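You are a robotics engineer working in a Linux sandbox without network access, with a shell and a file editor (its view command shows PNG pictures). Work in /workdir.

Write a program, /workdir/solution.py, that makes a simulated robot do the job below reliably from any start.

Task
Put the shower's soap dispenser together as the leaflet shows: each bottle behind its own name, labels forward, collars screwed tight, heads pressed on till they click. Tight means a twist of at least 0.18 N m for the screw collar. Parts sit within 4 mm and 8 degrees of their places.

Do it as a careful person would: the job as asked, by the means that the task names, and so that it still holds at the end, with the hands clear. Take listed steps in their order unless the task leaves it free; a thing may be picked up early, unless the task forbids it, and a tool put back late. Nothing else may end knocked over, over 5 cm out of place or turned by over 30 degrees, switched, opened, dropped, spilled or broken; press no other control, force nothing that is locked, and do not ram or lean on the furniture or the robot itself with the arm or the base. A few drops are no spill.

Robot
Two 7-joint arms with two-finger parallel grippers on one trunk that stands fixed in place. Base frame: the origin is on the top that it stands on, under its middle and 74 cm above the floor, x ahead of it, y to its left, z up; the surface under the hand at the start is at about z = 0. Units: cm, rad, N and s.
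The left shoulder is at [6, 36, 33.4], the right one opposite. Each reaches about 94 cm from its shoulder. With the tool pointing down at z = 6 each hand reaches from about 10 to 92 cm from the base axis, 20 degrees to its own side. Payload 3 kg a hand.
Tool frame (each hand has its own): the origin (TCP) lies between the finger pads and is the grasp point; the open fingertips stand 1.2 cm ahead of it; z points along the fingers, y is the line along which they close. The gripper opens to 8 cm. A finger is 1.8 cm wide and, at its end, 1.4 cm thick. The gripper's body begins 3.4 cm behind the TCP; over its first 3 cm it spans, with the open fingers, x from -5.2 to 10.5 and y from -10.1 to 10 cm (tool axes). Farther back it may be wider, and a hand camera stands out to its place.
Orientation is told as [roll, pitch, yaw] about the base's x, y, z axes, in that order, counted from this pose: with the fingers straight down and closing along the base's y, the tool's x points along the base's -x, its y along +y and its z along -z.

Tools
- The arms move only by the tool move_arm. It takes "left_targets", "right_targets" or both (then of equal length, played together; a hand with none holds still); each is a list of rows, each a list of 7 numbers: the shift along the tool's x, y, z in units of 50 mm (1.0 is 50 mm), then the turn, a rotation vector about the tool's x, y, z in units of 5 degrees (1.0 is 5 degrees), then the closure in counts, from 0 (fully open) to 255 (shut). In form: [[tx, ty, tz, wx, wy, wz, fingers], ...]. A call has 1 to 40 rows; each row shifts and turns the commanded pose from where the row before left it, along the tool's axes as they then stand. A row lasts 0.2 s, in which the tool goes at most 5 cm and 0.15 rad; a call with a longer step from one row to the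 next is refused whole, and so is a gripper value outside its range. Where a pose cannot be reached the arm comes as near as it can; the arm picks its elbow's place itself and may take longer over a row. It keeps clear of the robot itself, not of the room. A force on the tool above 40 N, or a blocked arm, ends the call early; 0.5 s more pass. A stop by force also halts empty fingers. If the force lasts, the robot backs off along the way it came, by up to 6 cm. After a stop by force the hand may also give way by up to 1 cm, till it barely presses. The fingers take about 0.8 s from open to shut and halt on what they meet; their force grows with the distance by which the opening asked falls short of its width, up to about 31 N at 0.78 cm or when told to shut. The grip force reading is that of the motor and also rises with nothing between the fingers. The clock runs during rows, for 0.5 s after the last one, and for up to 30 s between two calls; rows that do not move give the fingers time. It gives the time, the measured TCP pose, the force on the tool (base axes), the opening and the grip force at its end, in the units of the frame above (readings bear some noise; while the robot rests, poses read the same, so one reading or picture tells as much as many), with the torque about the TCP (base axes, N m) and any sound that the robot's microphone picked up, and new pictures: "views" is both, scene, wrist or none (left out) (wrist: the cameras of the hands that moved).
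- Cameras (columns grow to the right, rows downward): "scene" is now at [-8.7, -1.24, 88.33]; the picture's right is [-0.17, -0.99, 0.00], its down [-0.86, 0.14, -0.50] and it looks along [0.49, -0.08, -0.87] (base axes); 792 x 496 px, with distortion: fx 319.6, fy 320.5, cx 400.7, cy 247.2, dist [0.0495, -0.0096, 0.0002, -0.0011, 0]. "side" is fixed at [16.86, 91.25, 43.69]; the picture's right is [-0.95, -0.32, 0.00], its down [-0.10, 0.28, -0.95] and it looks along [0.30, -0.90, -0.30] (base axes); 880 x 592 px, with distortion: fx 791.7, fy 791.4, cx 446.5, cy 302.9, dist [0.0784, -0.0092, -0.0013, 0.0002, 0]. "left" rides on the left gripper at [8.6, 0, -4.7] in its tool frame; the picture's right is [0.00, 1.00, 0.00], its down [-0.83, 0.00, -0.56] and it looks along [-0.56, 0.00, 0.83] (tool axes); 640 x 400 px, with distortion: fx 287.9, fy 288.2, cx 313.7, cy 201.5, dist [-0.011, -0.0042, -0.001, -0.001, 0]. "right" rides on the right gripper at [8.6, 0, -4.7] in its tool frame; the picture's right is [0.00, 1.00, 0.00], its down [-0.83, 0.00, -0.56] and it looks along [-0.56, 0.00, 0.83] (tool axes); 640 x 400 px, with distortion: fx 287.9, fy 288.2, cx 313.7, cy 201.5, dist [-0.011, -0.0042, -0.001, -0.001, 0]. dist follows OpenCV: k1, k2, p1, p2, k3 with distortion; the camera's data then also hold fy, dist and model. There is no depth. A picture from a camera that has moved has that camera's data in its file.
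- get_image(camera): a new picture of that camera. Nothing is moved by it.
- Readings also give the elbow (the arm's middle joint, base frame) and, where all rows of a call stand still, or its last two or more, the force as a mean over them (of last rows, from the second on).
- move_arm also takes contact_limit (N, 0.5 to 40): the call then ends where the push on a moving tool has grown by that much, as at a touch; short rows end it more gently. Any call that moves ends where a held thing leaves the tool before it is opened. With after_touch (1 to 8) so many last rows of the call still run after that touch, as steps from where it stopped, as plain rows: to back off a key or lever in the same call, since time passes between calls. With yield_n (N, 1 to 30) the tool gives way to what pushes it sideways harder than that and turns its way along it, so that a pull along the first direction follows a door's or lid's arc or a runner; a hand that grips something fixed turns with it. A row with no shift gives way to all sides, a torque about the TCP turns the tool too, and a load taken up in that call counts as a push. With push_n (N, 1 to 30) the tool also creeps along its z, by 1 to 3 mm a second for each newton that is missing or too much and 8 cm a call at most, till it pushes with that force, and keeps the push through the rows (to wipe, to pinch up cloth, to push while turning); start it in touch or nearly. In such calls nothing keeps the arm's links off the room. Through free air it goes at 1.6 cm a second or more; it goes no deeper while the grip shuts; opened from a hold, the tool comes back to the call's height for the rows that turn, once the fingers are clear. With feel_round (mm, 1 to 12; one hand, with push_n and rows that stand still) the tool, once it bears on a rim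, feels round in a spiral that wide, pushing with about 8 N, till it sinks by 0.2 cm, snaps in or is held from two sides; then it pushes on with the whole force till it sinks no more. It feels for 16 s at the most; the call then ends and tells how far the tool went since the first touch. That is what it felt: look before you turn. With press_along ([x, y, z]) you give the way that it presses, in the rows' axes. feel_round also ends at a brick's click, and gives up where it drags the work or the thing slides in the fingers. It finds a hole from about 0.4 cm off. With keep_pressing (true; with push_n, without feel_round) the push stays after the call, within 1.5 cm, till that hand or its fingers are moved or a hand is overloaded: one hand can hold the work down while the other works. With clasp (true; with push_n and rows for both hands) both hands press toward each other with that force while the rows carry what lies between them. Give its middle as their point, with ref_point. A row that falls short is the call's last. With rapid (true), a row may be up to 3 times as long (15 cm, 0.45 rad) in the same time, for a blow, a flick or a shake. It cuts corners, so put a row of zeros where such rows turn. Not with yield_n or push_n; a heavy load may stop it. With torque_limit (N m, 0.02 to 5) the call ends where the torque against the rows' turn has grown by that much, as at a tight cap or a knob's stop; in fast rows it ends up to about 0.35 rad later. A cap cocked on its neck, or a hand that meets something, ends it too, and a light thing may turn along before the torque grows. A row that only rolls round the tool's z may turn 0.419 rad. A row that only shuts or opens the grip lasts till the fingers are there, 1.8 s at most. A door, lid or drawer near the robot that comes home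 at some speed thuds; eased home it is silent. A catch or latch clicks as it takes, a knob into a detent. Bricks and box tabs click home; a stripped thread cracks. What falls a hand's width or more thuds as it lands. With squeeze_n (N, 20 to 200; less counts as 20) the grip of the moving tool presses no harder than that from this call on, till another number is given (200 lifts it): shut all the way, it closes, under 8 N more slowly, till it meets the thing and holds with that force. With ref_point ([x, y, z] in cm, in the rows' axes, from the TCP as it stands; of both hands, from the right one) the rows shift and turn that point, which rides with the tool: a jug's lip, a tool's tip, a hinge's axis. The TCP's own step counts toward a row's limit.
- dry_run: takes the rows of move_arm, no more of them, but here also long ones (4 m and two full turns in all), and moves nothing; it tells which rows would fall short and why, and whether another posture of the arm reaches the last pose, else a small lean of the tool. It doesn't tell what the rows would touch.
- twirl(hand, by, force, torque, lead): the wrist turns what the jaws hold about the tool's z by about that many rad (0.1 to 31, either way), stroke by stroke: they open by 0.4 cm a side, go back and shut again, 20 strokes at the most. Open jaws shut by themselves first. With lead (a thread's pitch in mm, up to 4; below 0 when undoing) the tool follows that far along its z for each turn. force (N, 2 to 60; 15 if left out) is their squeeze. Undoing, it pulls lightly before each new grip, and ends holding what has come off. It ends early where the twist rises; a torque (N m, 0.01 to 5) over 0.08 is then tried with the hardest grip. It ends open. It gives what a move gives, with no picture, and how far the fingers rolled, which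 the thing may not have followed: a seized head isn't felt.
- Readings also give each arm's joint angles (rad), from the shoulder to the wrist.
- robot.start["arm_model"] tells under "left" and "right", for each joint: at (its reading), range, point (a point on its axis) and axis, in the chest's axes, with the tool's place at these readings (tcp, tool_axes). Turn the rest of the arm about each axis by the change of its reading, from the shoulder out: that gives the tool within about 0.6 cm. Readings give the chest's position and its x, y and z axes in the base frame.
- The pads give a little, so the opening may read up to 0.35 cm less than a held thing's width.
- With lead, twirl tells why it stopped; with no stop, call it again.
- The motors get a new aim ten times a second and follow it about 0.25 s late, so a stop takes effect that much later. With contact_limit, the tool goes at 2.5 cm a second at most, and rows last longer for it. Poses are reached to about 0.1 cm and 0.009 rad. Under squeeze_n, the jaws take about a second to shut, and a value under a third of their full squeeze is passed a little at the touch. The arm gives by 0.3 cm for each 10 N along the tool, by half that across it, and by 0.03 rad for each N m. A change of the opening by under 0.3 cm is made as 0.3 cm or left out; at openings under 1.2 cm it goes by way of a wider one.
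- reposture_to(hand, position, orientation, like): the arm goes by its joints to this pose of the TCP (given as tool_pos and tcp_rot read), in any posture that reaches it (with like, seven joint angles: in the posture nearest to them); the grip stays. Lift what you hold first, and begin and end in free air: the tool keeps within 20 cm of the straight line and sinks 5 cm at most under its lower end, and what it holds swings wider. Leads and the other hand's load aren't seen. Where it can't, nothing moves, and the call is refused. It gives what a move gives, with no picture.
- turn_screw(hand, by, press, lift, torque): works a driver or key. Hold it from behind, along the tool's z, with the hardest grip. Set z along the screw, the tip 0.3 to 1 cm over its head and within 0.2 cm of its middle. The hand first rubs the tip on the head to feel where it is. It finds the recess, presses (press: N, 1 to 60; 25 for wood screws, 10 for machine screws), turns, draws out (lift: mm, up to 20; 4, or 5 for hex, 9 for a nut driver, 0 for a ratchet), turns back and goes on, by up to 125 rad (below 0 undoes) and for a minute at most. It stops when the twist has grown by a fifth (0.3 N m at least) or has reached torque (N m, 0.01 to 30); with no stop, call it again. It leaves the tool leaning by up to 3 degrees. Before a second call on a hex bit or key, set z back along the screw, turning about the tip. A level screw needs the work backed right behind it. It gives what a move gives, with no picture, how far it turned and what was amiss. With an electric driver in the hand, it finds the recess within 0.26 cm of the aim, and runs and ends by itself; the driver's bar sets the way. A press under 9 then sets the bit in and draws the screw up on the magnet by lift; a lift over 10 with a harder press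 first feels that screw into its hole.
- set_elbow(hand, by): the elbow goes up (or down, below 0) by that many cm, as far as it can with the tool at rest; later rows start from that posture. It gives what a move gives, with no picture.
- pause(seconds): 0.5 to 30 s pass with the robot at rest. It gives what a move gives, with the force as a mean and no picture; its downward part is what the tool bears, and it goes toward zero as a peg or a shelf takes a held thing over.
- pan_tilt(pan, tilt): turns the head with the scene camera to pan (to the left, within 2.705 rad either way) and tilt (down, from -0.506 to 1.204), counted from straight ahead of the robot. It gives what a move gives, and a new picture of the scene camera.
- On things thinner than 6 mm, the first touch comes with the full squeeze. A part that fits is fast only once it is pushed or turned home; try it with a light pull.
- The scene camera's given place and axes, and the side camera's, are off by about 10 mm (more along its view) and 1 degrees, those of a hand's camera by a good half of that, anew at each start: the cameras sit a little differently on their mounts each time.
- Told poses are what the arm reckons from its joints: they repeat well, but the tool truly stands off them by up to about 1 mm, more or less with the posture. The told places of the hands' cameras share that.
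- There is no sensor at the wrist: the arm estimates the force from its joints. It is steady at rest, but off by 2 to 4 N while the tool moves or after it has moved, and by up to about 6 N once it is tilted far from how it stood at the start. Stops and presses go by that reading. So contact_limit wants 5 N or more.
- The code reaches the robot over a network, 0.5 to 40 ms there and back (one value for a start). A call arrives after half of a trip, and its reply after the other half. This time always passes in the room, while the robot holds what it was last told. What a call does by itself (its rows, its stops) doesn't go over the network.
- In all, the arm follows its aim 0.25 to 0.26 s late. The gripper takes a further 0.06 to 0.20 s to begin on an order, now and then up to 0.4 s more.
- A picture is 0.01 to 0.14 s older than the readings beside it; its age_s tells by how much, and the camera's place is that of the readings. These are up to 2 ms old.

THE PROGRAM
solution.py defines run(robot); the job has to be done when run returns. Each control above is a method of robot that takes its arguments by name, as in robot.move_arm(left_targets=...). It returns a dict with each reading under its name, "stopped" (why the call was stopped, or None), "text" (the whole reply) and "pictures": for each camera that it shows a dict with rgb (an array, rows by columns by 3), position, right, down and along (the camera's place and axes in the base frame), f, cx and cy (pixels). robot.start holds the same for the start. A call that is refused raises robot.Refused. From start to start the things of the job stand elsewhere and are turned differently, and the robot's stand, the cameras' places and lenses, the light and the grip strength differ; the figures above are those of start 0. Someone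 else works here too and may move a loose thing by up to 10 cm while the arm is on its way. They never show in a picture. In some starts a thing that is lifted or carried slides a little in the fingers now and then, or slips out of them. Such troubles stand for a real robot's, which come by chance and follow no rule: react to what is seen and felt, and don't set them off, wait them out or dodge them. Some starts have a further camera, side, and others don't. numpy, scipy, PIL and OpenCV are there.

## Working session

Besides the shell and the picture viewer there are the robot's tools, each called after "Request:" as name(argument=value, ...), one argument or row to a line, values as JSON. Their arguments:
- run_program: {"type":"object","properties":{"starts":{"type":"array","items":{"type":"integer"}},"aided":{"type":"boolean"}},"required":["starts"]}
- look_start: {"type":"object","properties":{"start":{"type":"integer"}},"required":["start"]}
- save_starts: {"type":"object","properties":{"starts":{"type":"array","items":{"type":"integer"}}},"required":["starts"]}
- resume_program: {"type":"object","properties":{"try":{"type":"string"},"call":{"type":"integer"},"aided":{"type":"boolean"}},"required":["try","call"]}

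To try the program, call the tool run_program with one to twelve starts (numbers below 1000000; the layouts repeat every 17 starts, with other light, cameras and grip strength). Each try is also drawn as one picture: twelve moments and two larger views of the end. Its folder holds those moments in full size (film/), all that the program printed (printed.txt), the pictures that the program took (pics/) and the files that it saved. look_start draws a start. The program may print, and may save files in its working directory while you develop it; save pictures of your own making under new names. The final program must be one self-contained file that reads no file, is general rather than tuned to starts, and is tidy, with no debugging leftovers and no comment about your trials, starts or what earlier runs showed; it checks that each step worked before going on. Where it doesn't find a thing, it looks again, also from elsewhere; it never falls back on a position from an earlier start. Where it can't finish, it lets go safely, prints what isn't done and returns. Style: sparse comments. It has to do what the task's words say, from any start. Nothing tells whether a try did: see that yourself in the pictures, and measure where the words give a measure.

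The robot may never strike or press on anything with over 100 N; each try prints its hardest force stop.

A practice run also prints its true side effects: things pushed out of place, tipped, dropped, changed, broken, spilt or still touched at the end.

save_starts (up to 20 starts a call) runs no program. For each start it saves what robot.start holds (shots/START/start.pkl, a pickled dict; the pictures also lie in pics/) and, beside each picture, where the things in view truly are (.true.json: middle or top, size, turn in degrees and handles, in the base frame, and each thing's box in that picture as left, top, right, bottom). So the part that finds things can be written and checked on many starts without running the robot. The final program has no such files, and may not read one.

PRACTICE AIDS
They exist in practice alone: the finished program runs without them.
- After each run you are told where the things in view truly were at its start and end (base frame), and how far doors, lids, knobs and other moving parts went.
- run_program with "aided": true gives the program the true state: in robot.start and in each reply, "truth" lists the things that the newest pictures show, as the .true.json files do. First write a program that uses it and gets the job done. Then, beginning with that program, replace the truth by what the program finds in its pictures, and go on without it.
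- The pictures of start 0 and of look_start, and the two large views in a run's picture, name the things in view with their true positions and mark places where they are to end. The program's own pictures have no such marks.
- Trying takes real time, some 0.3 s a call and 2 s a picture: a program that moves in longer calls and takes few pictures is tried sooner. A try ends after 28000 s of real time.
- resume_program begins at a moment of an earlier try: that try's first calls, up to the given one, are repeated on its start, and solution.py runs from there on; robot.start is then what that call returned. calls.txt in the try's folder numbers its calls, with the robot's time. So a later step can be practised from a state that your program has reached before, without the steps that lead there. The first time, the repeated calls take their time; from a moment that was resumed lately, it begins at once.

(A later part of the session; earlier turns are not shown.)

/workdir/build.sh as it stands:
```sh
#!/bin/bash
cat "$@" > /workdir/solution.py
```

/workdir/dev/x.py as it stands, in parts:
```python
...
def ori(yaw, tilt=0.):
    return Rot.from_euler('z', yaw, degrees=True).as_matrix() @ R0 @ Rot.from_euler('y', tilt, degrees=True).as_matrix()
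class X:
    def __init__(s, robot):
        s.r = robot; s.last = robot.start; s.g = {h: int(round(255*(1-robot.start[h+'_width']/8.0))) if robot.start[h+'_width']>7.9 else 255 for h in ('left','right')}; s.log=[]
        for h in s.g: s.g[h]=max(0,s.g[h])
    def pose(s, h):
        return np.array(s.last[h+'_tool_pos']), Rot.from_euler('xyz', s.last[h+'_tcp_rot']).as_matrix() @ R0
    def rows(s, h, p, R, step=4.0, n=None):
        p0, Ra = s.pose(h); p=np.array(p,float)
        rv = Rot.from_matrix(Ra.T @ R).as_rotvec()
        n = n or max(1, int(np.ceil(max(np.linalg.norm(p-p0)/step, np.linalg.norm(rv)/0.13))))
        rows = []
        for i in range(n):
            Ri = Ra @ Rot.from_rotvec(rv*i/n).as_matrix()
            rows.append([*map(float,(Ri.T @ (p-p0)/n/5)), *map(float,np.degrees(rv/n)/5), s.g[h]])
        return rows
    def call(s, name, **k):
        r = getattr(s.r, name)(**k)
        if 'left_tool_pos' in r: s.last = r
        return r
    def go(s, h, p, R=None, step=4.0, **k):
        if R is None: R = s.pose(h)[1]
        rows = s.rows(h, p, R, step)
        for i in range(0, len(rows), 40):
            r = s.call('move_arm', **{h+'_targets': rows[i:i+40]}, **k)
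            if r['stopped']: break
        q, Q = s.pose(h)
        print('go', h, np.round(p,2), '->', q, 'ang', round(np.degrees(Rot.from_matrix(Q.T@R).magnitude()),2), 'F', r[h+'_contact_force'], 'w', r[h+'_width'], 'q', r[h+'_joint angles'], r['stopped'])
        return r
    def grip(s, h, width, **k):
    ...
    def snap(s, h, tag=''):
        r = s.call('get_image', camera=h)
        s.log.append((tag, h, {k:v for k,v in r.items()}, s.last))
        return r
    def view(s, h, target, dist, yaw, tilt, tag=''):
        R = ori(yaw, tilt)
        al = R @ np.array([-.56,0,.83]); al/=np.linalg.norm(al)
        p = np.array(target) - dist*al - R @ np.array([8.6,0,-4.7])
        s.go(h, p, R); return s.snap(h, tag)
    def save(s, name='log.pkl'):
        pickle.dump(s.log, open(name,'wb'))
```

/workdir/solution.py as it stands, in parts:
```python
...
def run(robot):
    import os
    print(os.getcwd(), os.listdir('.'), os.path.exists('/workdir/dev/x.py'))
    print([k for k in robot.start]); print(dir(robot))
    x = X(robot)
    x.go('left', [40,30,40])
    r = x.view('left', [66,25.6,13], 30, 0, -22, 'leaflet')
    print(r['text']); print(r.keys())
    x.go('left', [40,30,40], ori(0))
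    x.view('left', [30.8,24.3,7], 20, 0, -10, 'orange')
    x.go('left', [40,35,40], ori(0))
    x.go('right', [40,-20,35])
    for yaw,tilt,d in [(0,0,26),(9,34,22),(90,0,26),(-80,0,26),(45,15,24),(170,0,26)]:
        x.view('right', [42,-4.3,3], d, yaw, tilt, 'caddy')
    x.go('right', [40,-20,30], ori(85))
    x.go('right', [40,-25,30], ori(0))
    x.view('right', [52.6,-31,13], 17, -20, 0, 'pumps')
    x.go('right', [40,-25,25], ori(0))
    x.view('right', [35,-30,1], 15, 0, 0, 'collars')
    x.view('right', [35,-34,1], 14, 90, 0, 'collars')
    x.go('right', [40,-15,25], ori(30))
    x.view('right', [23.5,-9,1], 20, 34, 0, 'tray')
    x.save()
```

View /workdir/v/a.png

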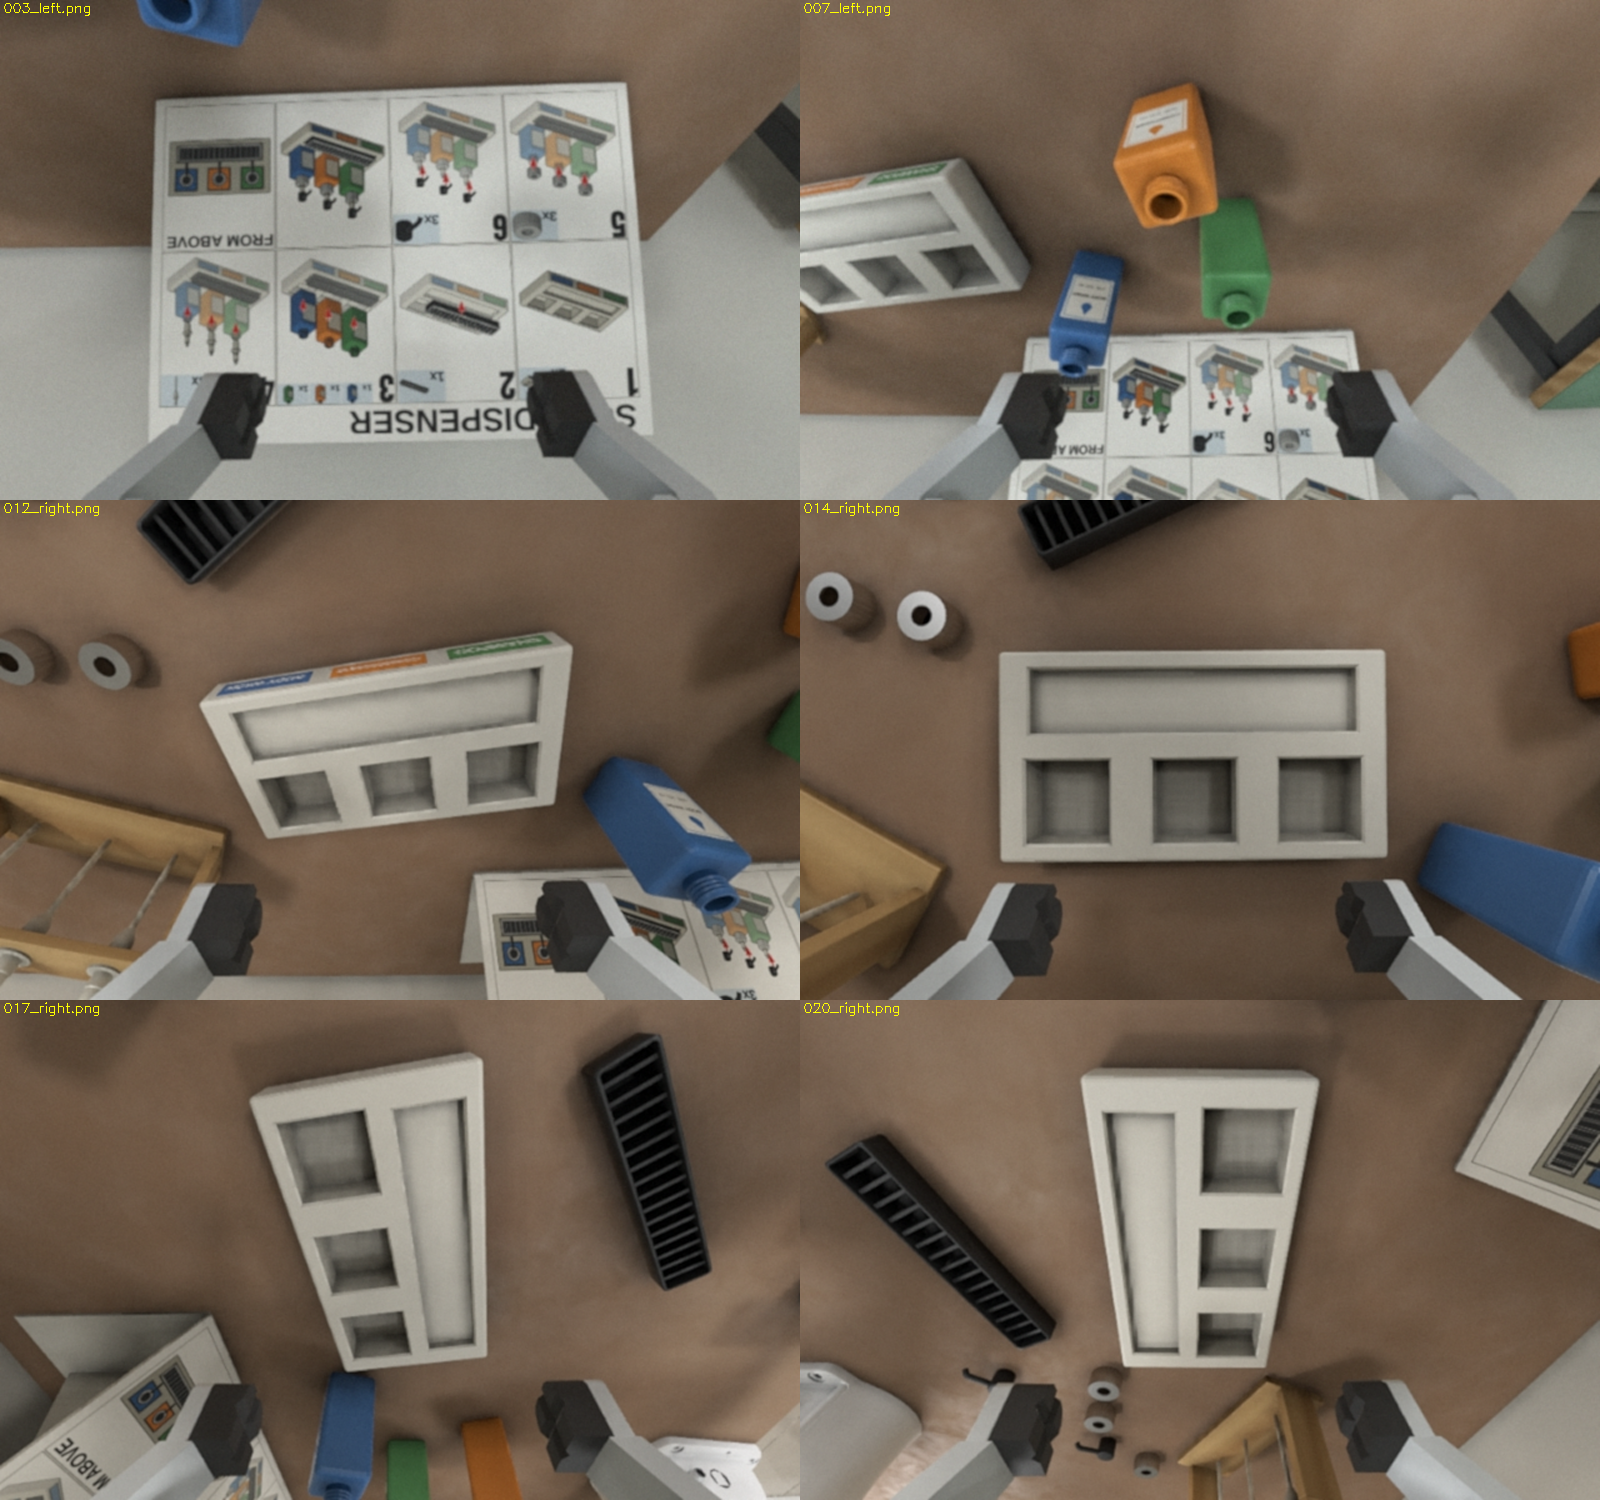

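View /workdir/v/b.png

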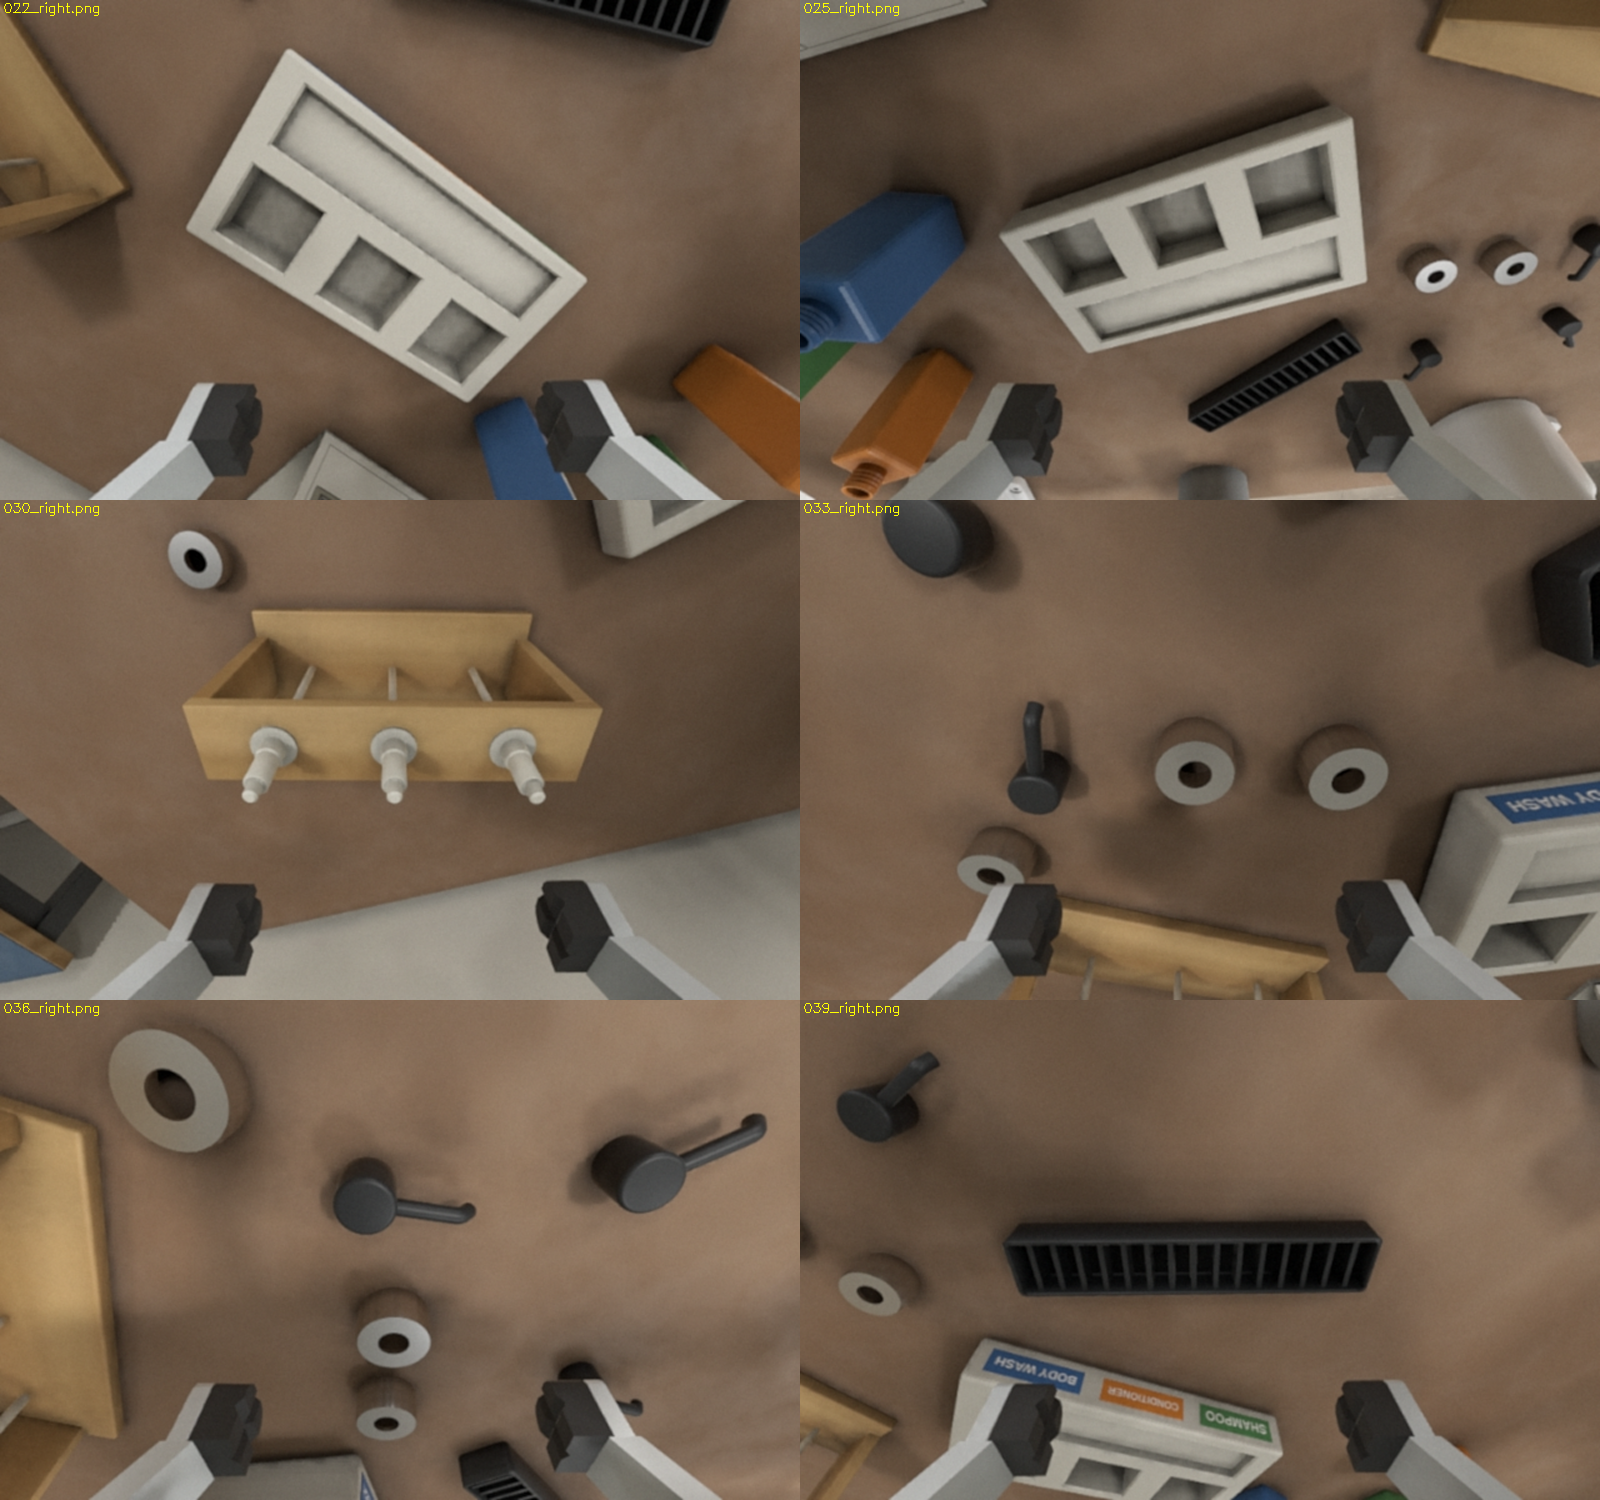

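```bash
cd /workdir; cat > dev/cam0.py <<'EOF'
import numpy as np, cv2, pickle
from scipy.spatial.transform import Rotation as Rot
from scipy.ndimage import map_coordinates
from scipy.optimize import least_squares
def Rz(a): return Rot.from_euler('z',a,degrees=True).as_matrix()
class V:
    def __init__(s,pic,fix=None):
        s.pic=pic; s.rgb=pic['rgb']; s.fix=np.zeros(6) if fix is None else fix
        A=np.array([pic['right'],pic['down'],pic['along']]).T; u,_,vt=np.linalg.svd(A); s.A0=u@vt; s.C0=np.array(pic['position'])
        s.g=s.rgb.astype(np.float32).mean(2)
    def pose(s,fix=None):
        f=s.fix if fix is None else fix
        return s.C0+s.A0@f[:3], s.A0@Rot.from_rotvec(f[3:]).as_matrix()
    def proj(s,P,fix=None):
        C,A=s.pose(fix); Q=(np.asarray(P)-C)@A; x=Q[...,0]/Q[...,2]; y=Q[...,1]/Q[...,2]
        k1,k2,p1,p2,k3=s.pic['dist']; r=x*x+y*y; d=1+r*(k1+r*(k2+r*k3))
        return np.stack([s.pic['f']*(x*d+2*p1*x*y+p2*(r+2*x*x))+s.pic['cx'], s.pic['fy']*(y*d+p1*(r+2*y*y)+2*p2*x*y)+s.pic['cy']],-1)
    def ray(s,uv):
        p=s.pic;K=np.array([[p['f'],0,p['cx']],[0,p['fy'],p['cy']],[0,0,1]])
        n=cv2.undistortPoints(np.array(uv,float).reshape(-1,1,2),K,np.array(p['dist'],float)).reshape(-1,2)
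        C,A=s.pose(); return C,np.c_[n,np.ones(len(n))]@A.T
    def plane(s,O,ex,ey,hw,hh,res):
        a=np.arange(-hw,hw+1e-6,res);b=np.arange(-hh,hh+1e-6,res)
        P=np.array(O)+a[None,:,None]*np.array(ex)+b[:,None,None]*np.array(ey)
        uv=s.proj(P).astype(np.float32); return cv2.remap(s.rgb,uv[...,0],uv[...,1],cv2.INTER_CUBIC)
def grid(im,hw,hh,res,step=1):
    im=im.copy()
    for a in np.arange(-int(hw),int(hw)+.01,step):
        for b in np.arange(-int(hh),int(hh)+.01,step):
            cv2.circle(im,(int(round((a+hw)/res)),int(round((b+hh)/res))),1,(255,0,0) if (a and b) else (0,255,255),-1)
    return im
def load(run): return pickle.load(open(f'/workdir/runs/{run}/log.pkl','rb'))
def show(ims,f,cols=2):
    H=max(i.shape[0] for i in ims);W=max(i.shape[1] for i in ims)
    ims=[cv2.copyMakeBorder(i,0,H-i.shape[0],0,W-i.shape[1],0) for i in ims]
    while len(ims)%cols: ims.append(ims[0]*0)
    cv2.imwrite(f,np.vstack([np.hstack(ims[i:i+cols]) for i in range(0,len(ims),cols)])[...,::-1])
EOF
cat > dev/t1.py <<'EOF'
from cam0 import *
L=load('003_start0')
vs=[V(r['pictures'][h]) for t,h,r,l in L if t=='caddy']
print(L[2][2]['truth'][:2])
for t,h,r,l in L[:5]:
    v=V(r['pictures'][h]); R=Rot.from_euler('xyz',l[h+'_tcp_rot']).as_matrix()@np.diag([-1,1,-1])
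    print(np.round(R.T@(v.C0-l[h+'_tool_pos']),2),np.round((R.T@v.A0).T.ravel(),4))
def rect(cx,cy,w,h,z,sg,n=12):
    out=[]
    for ax,s in ((0,1),(0,-1),(1,1),(1,-1)):
        t=np.linspace(-.4,.4,n); P=np.zeros((n,3));P[:,2]=z;N=np.zeros((n,3));N[:,ax]=s*sg
        if ax==0: P[:,0]=cx+s*w/2;P[:,1]=cy+t*h
        else: P[:,1]=cy+s*h/2;P[:,0]=cx+t*w
        out.append((P,N))
    return np.vstack([o[0] for o in out]),np.vstack([o[1] for o in out])
def model(d):
    W,H,pitch,wy,ww,sy,sw,sh,z=d
    parts=[rect(0,0,W,H,z,1,20)]+[rect(i*pitch,wy,ww,ww,z,-1,8) for i in (-1,0,1)]+[rect(0,sy,sw,sh,z,-1)]
    return np.vstack([o[0] for o in parts]),np.vstack([o[1] for o in parts])
x=np.r_[np.zeros(6),42,-4.3,-81, 24,13,7.85,2.7,5.3,-3.4,20.4,4.2,3.6]
def world(x):
    P,N=model(x[9:]);R=Rz(x[8]);return P@R.T+[x[6],x[7],0],N@R.T
for it,rg in enumerate([12,8,5,3,2,2]):
    obs=[];P,N=world(x)
    for v in vs:
        uv=v.proj(P,x[:6]);T=np.cross(N,[0,0,1]);t=v.proj(P+.01*T,x[:6])-uv;t/=np.linalg.norm(t,axis=1)[:,None];n=t[:,::-1]*[1,-1]
        n*=np.sign(((v.proj(P+.01*N,x[:6])-uv)*n).sum(1))[:,None]
        s=np.arange(-rg-1,rg+1.01,.25);S=uv[:,None]+s[None,:,None]*n[:,None]
        pr=sum(map_coordinates(v.g,[S[...,1]+k*t[:,1:2],S[...,0]+k*t[:,0:1]],order=3) for k in (-1,0,1))/3
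        g=pr[:,:-4]-pr[:,4:];k=g.argmax(1);ok=(g.max(1)>5)&(k>0)&(k<g.shape[1]-1)
        obs.append((uv+s[k+2][:,None]*n,n,ok))
    x0=x.copy()
    def res(x):
        P,N=world(x)
        return np.concatenate([((v.proj(P,x[:6])-e)*n).sum(1)[ok] for v,(e,n,ok) in zip(vs,obs)]+[(x[9:]-x0[9:])*(100 if it<2 else .1),[(x[17]-3.6)*100]])
    r=least_squares(res,x,loss='soft_l1',f_scale=.3);x=r.x
    print(np.round(x,4),np.median(abs(r.fun)),len(r.fun))
np.save('dev/fix0.npy',x[:6])
R=Rz(x[8]);ims=[]
for v in vs:
    v.fix=x[:6];ims.append(grid(v.plane([x[6],x[7],3.6],R[:,0],-R[:,1],13,8,1/30),13,8,1/30))
show(ims,'v/a.png')
EOF
python3 dev/t1.py
```

```text
[{'name': 'dispenser caddy', 'centre': [42.0, -4.3, 1.8], 'size': [24.0, 13.0, 3.6], 'yaw': -81.0, 'tilt': 0, 'foot_top_z': [0.0, 3.6]}, {'name': 'drip tray', 'centre': [23.5, -9.1, 1.1], 'size': [20.0, 3.8, 2.1], 'yaw': -56.0, 'tilt': 0, 'foot_top_z': [0.0, 2.1]}]
[ 8.53  0.09 -4.77] [ 1.200e-03  1.000e+00 -2.200e-03 -8.269e-01 -3.000e-04 -5.624e-01
 -5.624e-01  2.500e-03  8.269e-01]
[ 8.58  0.06 -4.83] [ 2.100e-03  1.000e+00 -1.900e-03 -8.261e-01  7.000e-04 -5.635e-01
 -5.635e-01  2.700e-03  8.261e-01]
[ 8.63 -0.01 -4.81] [ 1.800e-03  1.000e+00 -1.900e-03 -8.265e-01  4.000e-04 -5.630e-01
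 -5.630e-01  2.600e-03  8.265e-01]
[ 8.63  0.02 -4.77] [ 2.300e-03  1.000e+00  7.000e-04 -8.265e-01  2.300e-03 -5.630e-01
 -5.630e-01  7.000e-04  8.265e-01]
[ 8.59  0.   -4.84] [ 1.200e-03  1.000e+00 -4.000e-04 -8.261e-01  8.000e-04 -5.635e-01
 -5.635e-01  1.000e-03  8.261e-01]
[-2.15700e-01 -1.08700e-01 -7.32100e-01  9.50000e-03  4.60000e-03
  7.50000e-03  4.19879e+01 -4.30380e+00 -8.09888e+01  2.41495e+01
  1.30538e+01  7.84710e+00  2.82250e+00  5.18320e+00 -3.45780e+00
  2.03339e+01  4.09390e+00  3.59580e+00] 0.27069576150735253 1350
[-2.16800e-01 -1.24100e-01 -7.36100e-01  9.00000e-03  4.60000e-03
  6.50000e-03  4.19860e+01 -4.30340e+00 -8.09481e+01  2.41594e+01
  1.30553e+01  7.84760e+00  2.82480e+00  5.17970e+00 -3.45460e+00
  2.03311e+01  4.07730e+00  3.59380e+00] 0.2590180660603305 1354
[-2.20800e-01 -1.47300e-01 -8.68700e-01  8.30000e-03  4.70000e-03
  6.10000e-03  4.19793e+01 -4.30630e+00 -8.09183e+01  2.42664e+01
  1.31259e+01  7.89110e+00  2.84430e+00  5.20520e+00 -3.45960e+00
  2.04296e+01  4.07230e+00  3.59880e+00] 0.24692735017974418 1316
[-2.20600e-01 -1.48900e-01 -7.43400e-01  8.30000e-03  4.60000e-03
  6.50000e-03  4.19840e+01 -4.30900e+00 -8.09347e+01  2.41234e+01
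  1.30433e+01  7.84950e+00  2.82500e+00  5.17650e+00 -3.44600e+00
  2.03207e+01  4.04850e+00  3.60430e+00] 0.24623675505714757 1337
[-2.23600e-01 -1.51000e-01 -7.77100e-01  8.20000e-03  4.70000e-03
  6.60000e-03  4.19809e+01 -4.30940e+00 -8.09424e+01  2.41584e+01
  1.30692e+01  7.86110e+00  2.83280e+00  5.18540e+00 -3.44780e+00
  2.03540e+01  4.05770e+00  3.60070e+00] 0.24957348493292195 1350
[-2.22000e-01 -1.53200e-01 -7.71400e-01  8.10000e-03  4.70000e-03
  6.50000e-03  4.19799e+01 -4.30950e+00 -8.09389e+01  2.41518e+01
  1.30675e+01  7.85930e+00  2.83260e+00  5.18410e+00 -3.44830e+00
  2.03461e+01  4.05610e+00  3.60100e+00] 0.25080983398888673 1349
```

View /workdir/v/a.png

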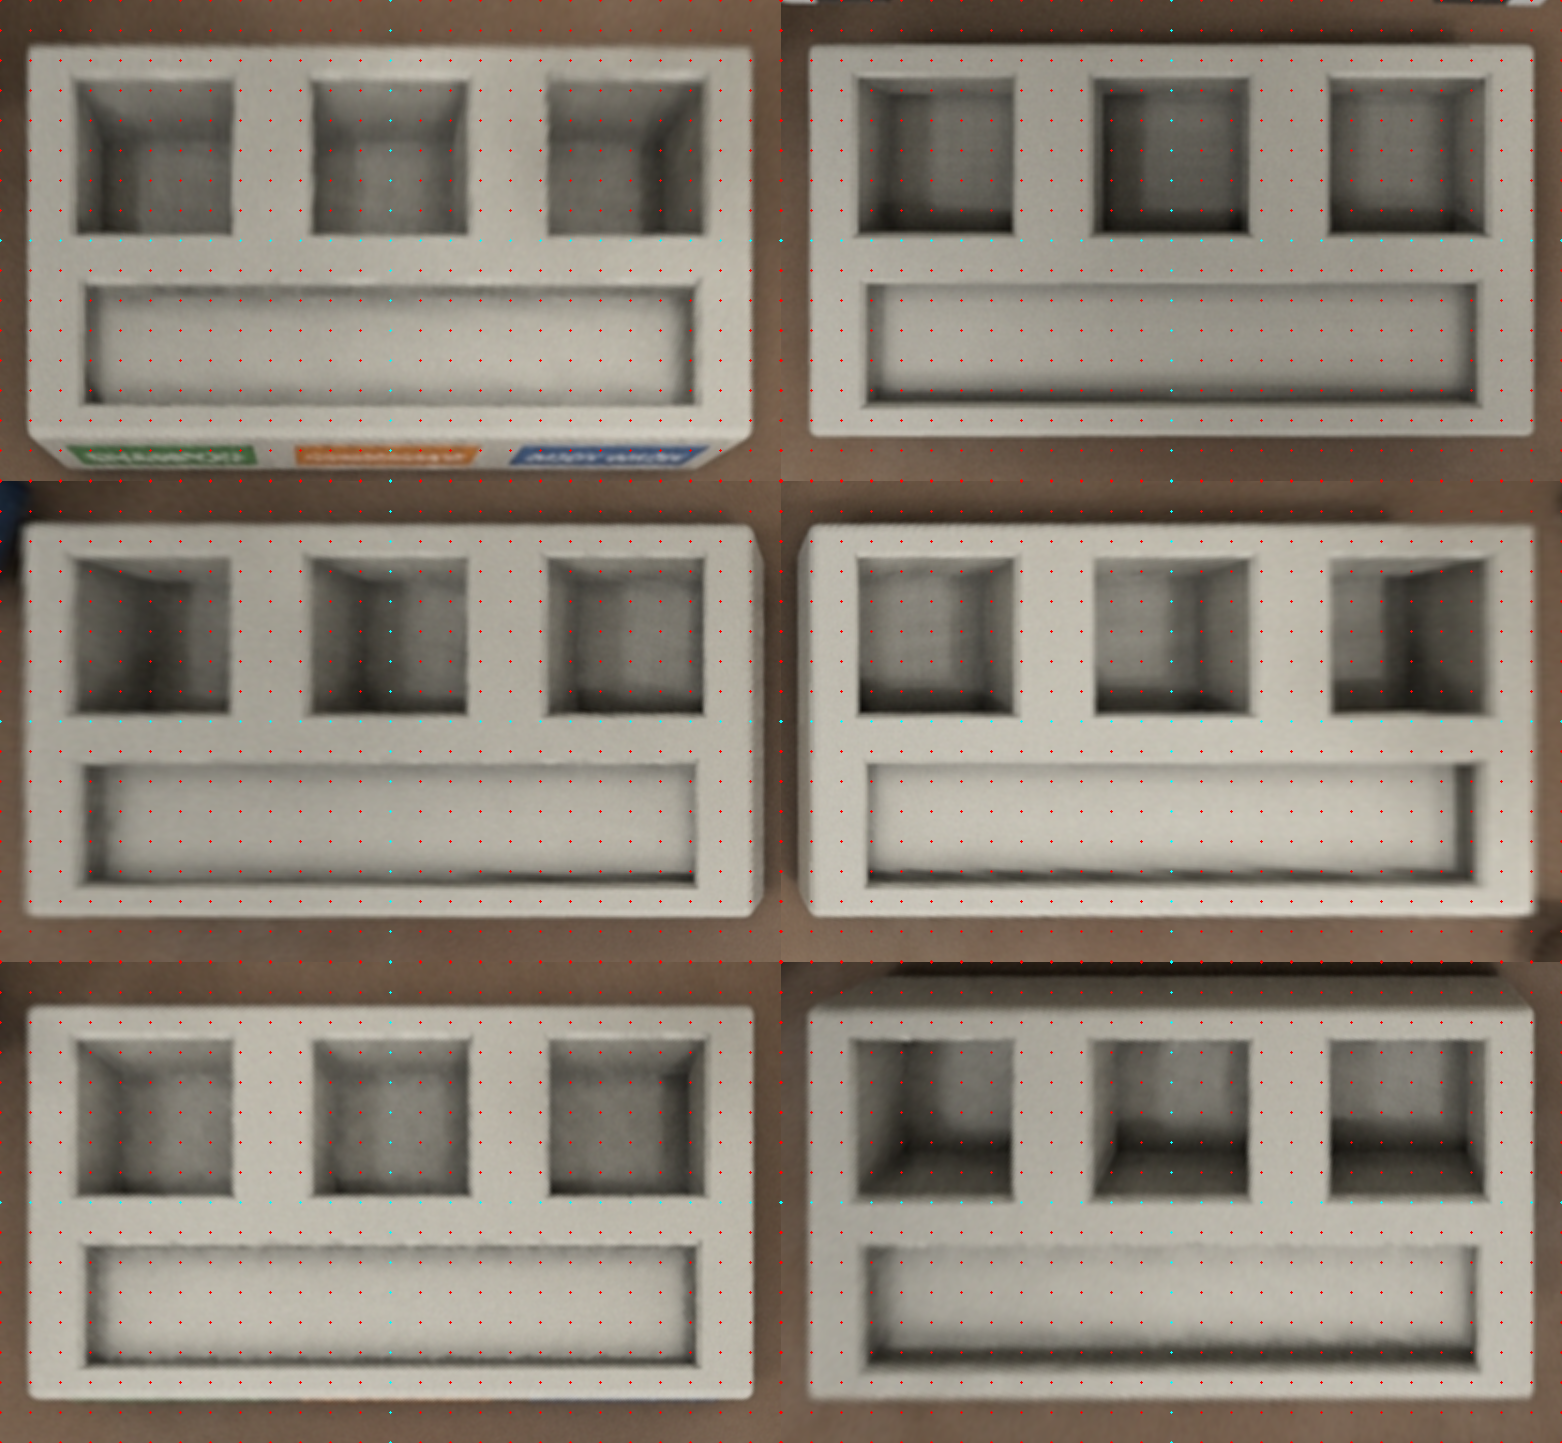

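```bash
cd /workdir; sed -i 's/(100 if it<2 else .1),\[(x\[17\]-3.6)\*100\]/(100 if it<2 else .1),[(x[17]-3.6)*100,(x[11]-7.8)*1000]/' dev/t1.py; python3 dev/t1.py | tail -4
python3 - <<'EOF'
import re
s=open('/workdir/dev/x.py').read()
s=s.replace("        for h in s.g: s.g[h]=max(0,s.g[h])\n","        for h in s.g: s.g[h]=max(0,s.g[h])\n        s.cmd={h:s.pose(h) for h in s.g}; s.track=True\n")
s=s.replace("p0, Ra = s.pose(h); p=np.array(p,float)","p0, Ra = s.cmd[h] if s.track else s.pose(h); p=np.array(p,float)")
s=s.replace("if R is None: R = s.pose(h)[1]","if R is None: R = s.cmd[h][1]")
s=s.replace("        q, Q = s.pose(h)\n","        q, Q = s.pose(h)\n        s.cmd[h]=(q,Q) if r['stopped'] or np.linalg.norm(q-p)>1 else (np.array(p,float),R)\n")
s=s.replace("        r = s.call('get_image', camera=h)\n","        s.call('pause',seconds=.5)\n        r = s.call('get_image', camera=h)\n")
open('/workdir/dev/x.py','w').write(s)
EOF
cat > dev/e1.py <<'EOF'
def run(robot):
    x = X(robot)
    def still():
        for i in range(3):
            r=x.call('pause',seconds=.5); print('   ',r['right_tool_pos'],r['right_tcp_rot'],r['right_contact_force'])
    x.go('left', [40,30,40])
    for p,yaw in [([40,-20,30],0),([45,-25,25],60),([40,-20,30],0),([40.05,-20,30],0),([40.1,-20,30],0),([40.15,-20,30],0),([40.2,-20,30],0),([40.2,-20,30],.3),([40.2,-20,30],.6),([40.2,-20,30],.9),([40,-20,30],0)]:
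        x.go('right',p,ori(yaw)); still()
    print(x.last['text'])
    r=x.call('dry_run',right_targets=x.rows('right',[20,-36,5],ori(0),n=3)); print(r)
    r=x.call('dry_run',right_targets=x.rows('right',[40,-30,25],ori(0),n=1)); print(r)
    x.go('right', [45,-20,30], ori(0))
    x.view('right', [52.6,-31,14], 14, -20, -25, 'pumps')
    x.go('right', [45,-25,30], ori(0))
    x.view('right', [52.6,-31,14], 14, 160, -15, 'pumps')
    x.go('right', [45,-20,30], ori(80))
    x.view('right', [52.6,-31,14], 16, 70, -10, 'pumps')
    x.go('right', [40,-10,30], ori(0))
    x.view('right', [46.9,15.7,9], 16, 75, -25, 'blue')
    x.view('right', [46.9,15.7,10], 14, 30, -5, 'blue')
    x.view('right', [46.9,15.7,10], 14, 30, 34, 'blue')
    x.go('right', [40,-10,30], ori(0))
    x.go('right', [40,-20,25], ori(90))
    x.view('right', [34.6,-36.5,1], 13, 80, -10, 'head')
    x.go('right', [40,-20,25], ori(90))
    x.go('right', [40,-20,35], ori(0))
    for yaw,tilt,d in [(0,0,26),(90,0,26),(180,0,26),(-90,0,26)]:
        if yaw==180: x.go('left',[42,10,25],ori(135))
        if yaw==-90: x.go('left',[42,10,25],ori(45));x.go('left',[42,10,25],ori(-45))
        if yaw==0: x.go('right', [35,-40,35], ori(0))
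        x.view('left', [42,-4.3,3], d, yaw if yaw!=180 else 150, tilt, 'caddy')
    x.save()
EOF
./build.sh dev/x.py dev/e1.py
```

```text
[-2.22000e-01 -1.39000e-01 -5.87700e-01  8.60000e-03  4.70000e-03
  6.50000e-03  4.19814e+01 -4.30990e+00 -8.09366e+01  2.39752e+01
  1.29659e+01  7.80000e+00  2.81180e+00  5.14620e+00 -3.42120e+00
  2.01974e+01  4.02840e+00  3.59930e+00] 0.250412491104215 1351
```

Request:
run_program(
  starts=[0],
)

```text
start 0: the program ran to its end; ended at 117 s after 92 calls; force stops 0; side effects: none; picture: runs/004_start0/film.png
truly, at the start (base frame, cm): dispenser caddy middle [42.0, -4.3, 1.8], turned -81.0 degrees; drip tray middle [23.5, -9.1, 1.1], turned -56.0 degrees; green dispenser bottle middle [40.4, 29.0, 6.1], turned 90.0 degrees; dip pump middle [54.7, -25.4, 8.8], turned -110.0 degrees; orange dispenser bottle middle [30.8, 24.3, 6.1], turned -74.0 degrees; dip pump middle [52.6, -31.0, 8.8], turned -110.0 degrees; blue dispenser bottle middle [46.9, 15.7, 6.1], turned -105.0 degrees; dip pump middle [50.5, -36.6, 8.8], turned -110.0 degrees; screw collar middle [35.5, -23.5, 1.0], turned 98.0 degrees; pump head middle [23.3, -24.6, 1.1], turned -113.0 degrees; screw collar middle [35.1, -29.9, 1.0], turned 73.0 degrees; pump head middle [34.6, -36.5, 1.1], turned -100.0 degrees; screw collar middle [41.5, -40.3, 1.0], turned 88.0 degrees; pump head middle [25.3, -38.2, 1.1], turned -62.0 degrees; pump stand middle [52.6, -31.0, 6.1], turned -110.0 degrees; leaflet middle [68.0, 25.6, 13.3], turned -88.0 degrees
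truly, at the end (base frame, cm): dispenser caddy middle [42.0, -4.3, 1.8], turned -81.0 degrees; drip tray middle [23.5, -9.1, 1.1], turned -56.0 degrees; green dispenser bottle middle [40.4, 29.0, 6.1], turned 90.0 degrees; dip pump middle [54.7, -25.4, 8.8], turned -110.0 degrees; orange dispenser bottle middle [30.8, 24.3, 6.1], turned -74.0 degrees; dip pump middle [52.6, -31.0, 8.8], turned -110.0 degrees; blue dispenser bottle middle [46.9, 15.7, 6.1], turned -105.0 degrees; dip pump middle [50.5, -36.6, 8.8], turned -110.0 degrees; screw collar middle [35.5, -23.5, 1.0], turned 98.0 degrees; pump head middle [23.3, -24.6, 1.1], turned -113.0 degrees; screw collar middle [35.1, -29.9, 1.0], turned 73.0 degrees; pump head middle [34.6, -36.5, 1.1], turned -100.0 degrees; screw collar middle [41.5, -40.3, 1.0], turned 88.0 degrees; pump head middle [25.3, -38.2, 1.1], turned -62.0 degrees; pump stand middle [52.6, -31.0, 6.1], turned -110.0 degrees; leaflet middle [68.0, 25.6, 13.3], turned -88.0 degrees
 8.01 q [0.208, -0.119, -0.173, 2.534, 0.227, 0.672, -1.365] None
go right [ 40 -10  30] -> [39.96 -9.99 30.  ] ang 0.11 F [0.8, -1.8, 0.6] w 8.01 q [0.237, -0.351, 0.403, 2.501, 0.164, 0.972, 0.527] None
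go right [45.88 11.9  16.61] -> [45.81 11.94 16.67] ang 0.39 F [-0.1, -1.3, 0.7] w 8.01 q [0.305, 0.41, 0.555, 2.22, 0.04, 0.182, -0.564] None
go right [47.04 15.78 16.95] -> [46.95 15.78 17.02] ang 0.18 F [-0.1, -1.1, 0.6] w 8.01 q [0.822, 0.489, 0.093, 1.845, -0.117, 0.73, 0.464] None
go right [50.8  17.95 15.29] -> [50.27 17.62 15.41] ang 3.29 F [2.7, -1.6, -0.2] w 8.01 q [0.735, 1.271, 0.333, 0.475, -0.124, 1.922, 0.382] None
go right [ 40 -10  30] -> [ 38.79 -10.8   28.75] ang 3.29 F [0.4, -1.2, 0.3] w 8.01 q [0.438, -0.389, 0.216, 2.606, 0.106, 0.86, 0.574] None
go right [ 40 -20  25] -> [ 40.01 -20.02  25.02] ang 0.44 F [0.1, -1.4, 0.6] w 8.01 q [0.593, -0.412, -0.159, 2.723, -0.093, 0.834, -1.061] None
go right [ 34.64 -36.25   7.22] -> [ 34.65 -36.34   7.33] ang 0.27 F [-1.5, -1.5, 2.9] w 8.01 q [-1.384, -0.539, 1.642, 2.925, 1.487, 0.698, -2.529] None
go right [ 40 -20  25] -> [ 40.01 -20.02  25.06] ang 0.23 F [-1.8, -1.3, -2.1] w 8.01 q [-0.737, -0.962, 1.145, 2.649, 0.918, 1.216, -1.827] None
go right [ 40 -20  35] -> [ 40.   -19.99  35.02] ang 0.33 F [-0.5, -1.3, 0.0] w 8.01 q [-0.848, -1.161, 0.972, 2.482, 0.855, 1.571, -0.316] None
go right [ 35 -40  35] -> [ 35.01 -40.05  35.1 ] ang 0.28 F [1.4, -1.0, 0.4] w 8.01 q [-0.993, -1.119, 0.674, 2.712, 0.599, 1.464, -0.731] None
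go left [36.06 -4.3  19.85] -> [36.12 -4.26 19.96] ang 0.11 F [-0.5, 0.8, -1.3] w 8.01 q [0.552, 0.066, 0.377, 2.37, -0.038, 0.71, 0.956] None
go left [ 42.   -10.24  19.85] -> [ 42.05 -10.21  19.95] ang 0.2 F [-0.4, 1.5, 2.3] w 8.01 q [1.915, 0.548, -1.082, 2.037, 0.616, 0.923, 2.068] None
go left [42 10 25] -> [42.11  2.6  23.19] ang 16.63 F [-1.7, 0.0, 2.0] w 8.01 q [2.262, 1.031, -1.682, 2.292, 1.087, 1.302, 2.073] None
go left [47.15 -7.27 19.85] -> [42.1   2.58 23.2 ] ang 31.63 F [-1.3, 0.0, 2.0] w 8.01 q [2.264, 1.031, -1.682, 2.292, 1.087, 1.3, 2.073] None
go left [42 10 25] -> [42.01  9.92 25.07] ang 0.51 F [-0.5, 0.4, -0.2] w 8.01 q [2.395, 0.791, -1.836, 2.454, 0.853, 1.127, 0.778] None
go left [42 10 25] -> [42.03  9.94 25.05] ang 0.34 F [-0.7, 1.7, 0.1] w 8.01 q [2.583, 0.485, -1.974, 2.489, 0.562, 0.935, -0.585] None
go left [42.    1.64 19.85] -> [42.    1.67 19.8 ] ang 0.12 F [0.2, 2.0, 0.3] w 8.01 q [2.068, 0.202, -1.302, 2.381, 0.297, 0.73, -1.023] None
```

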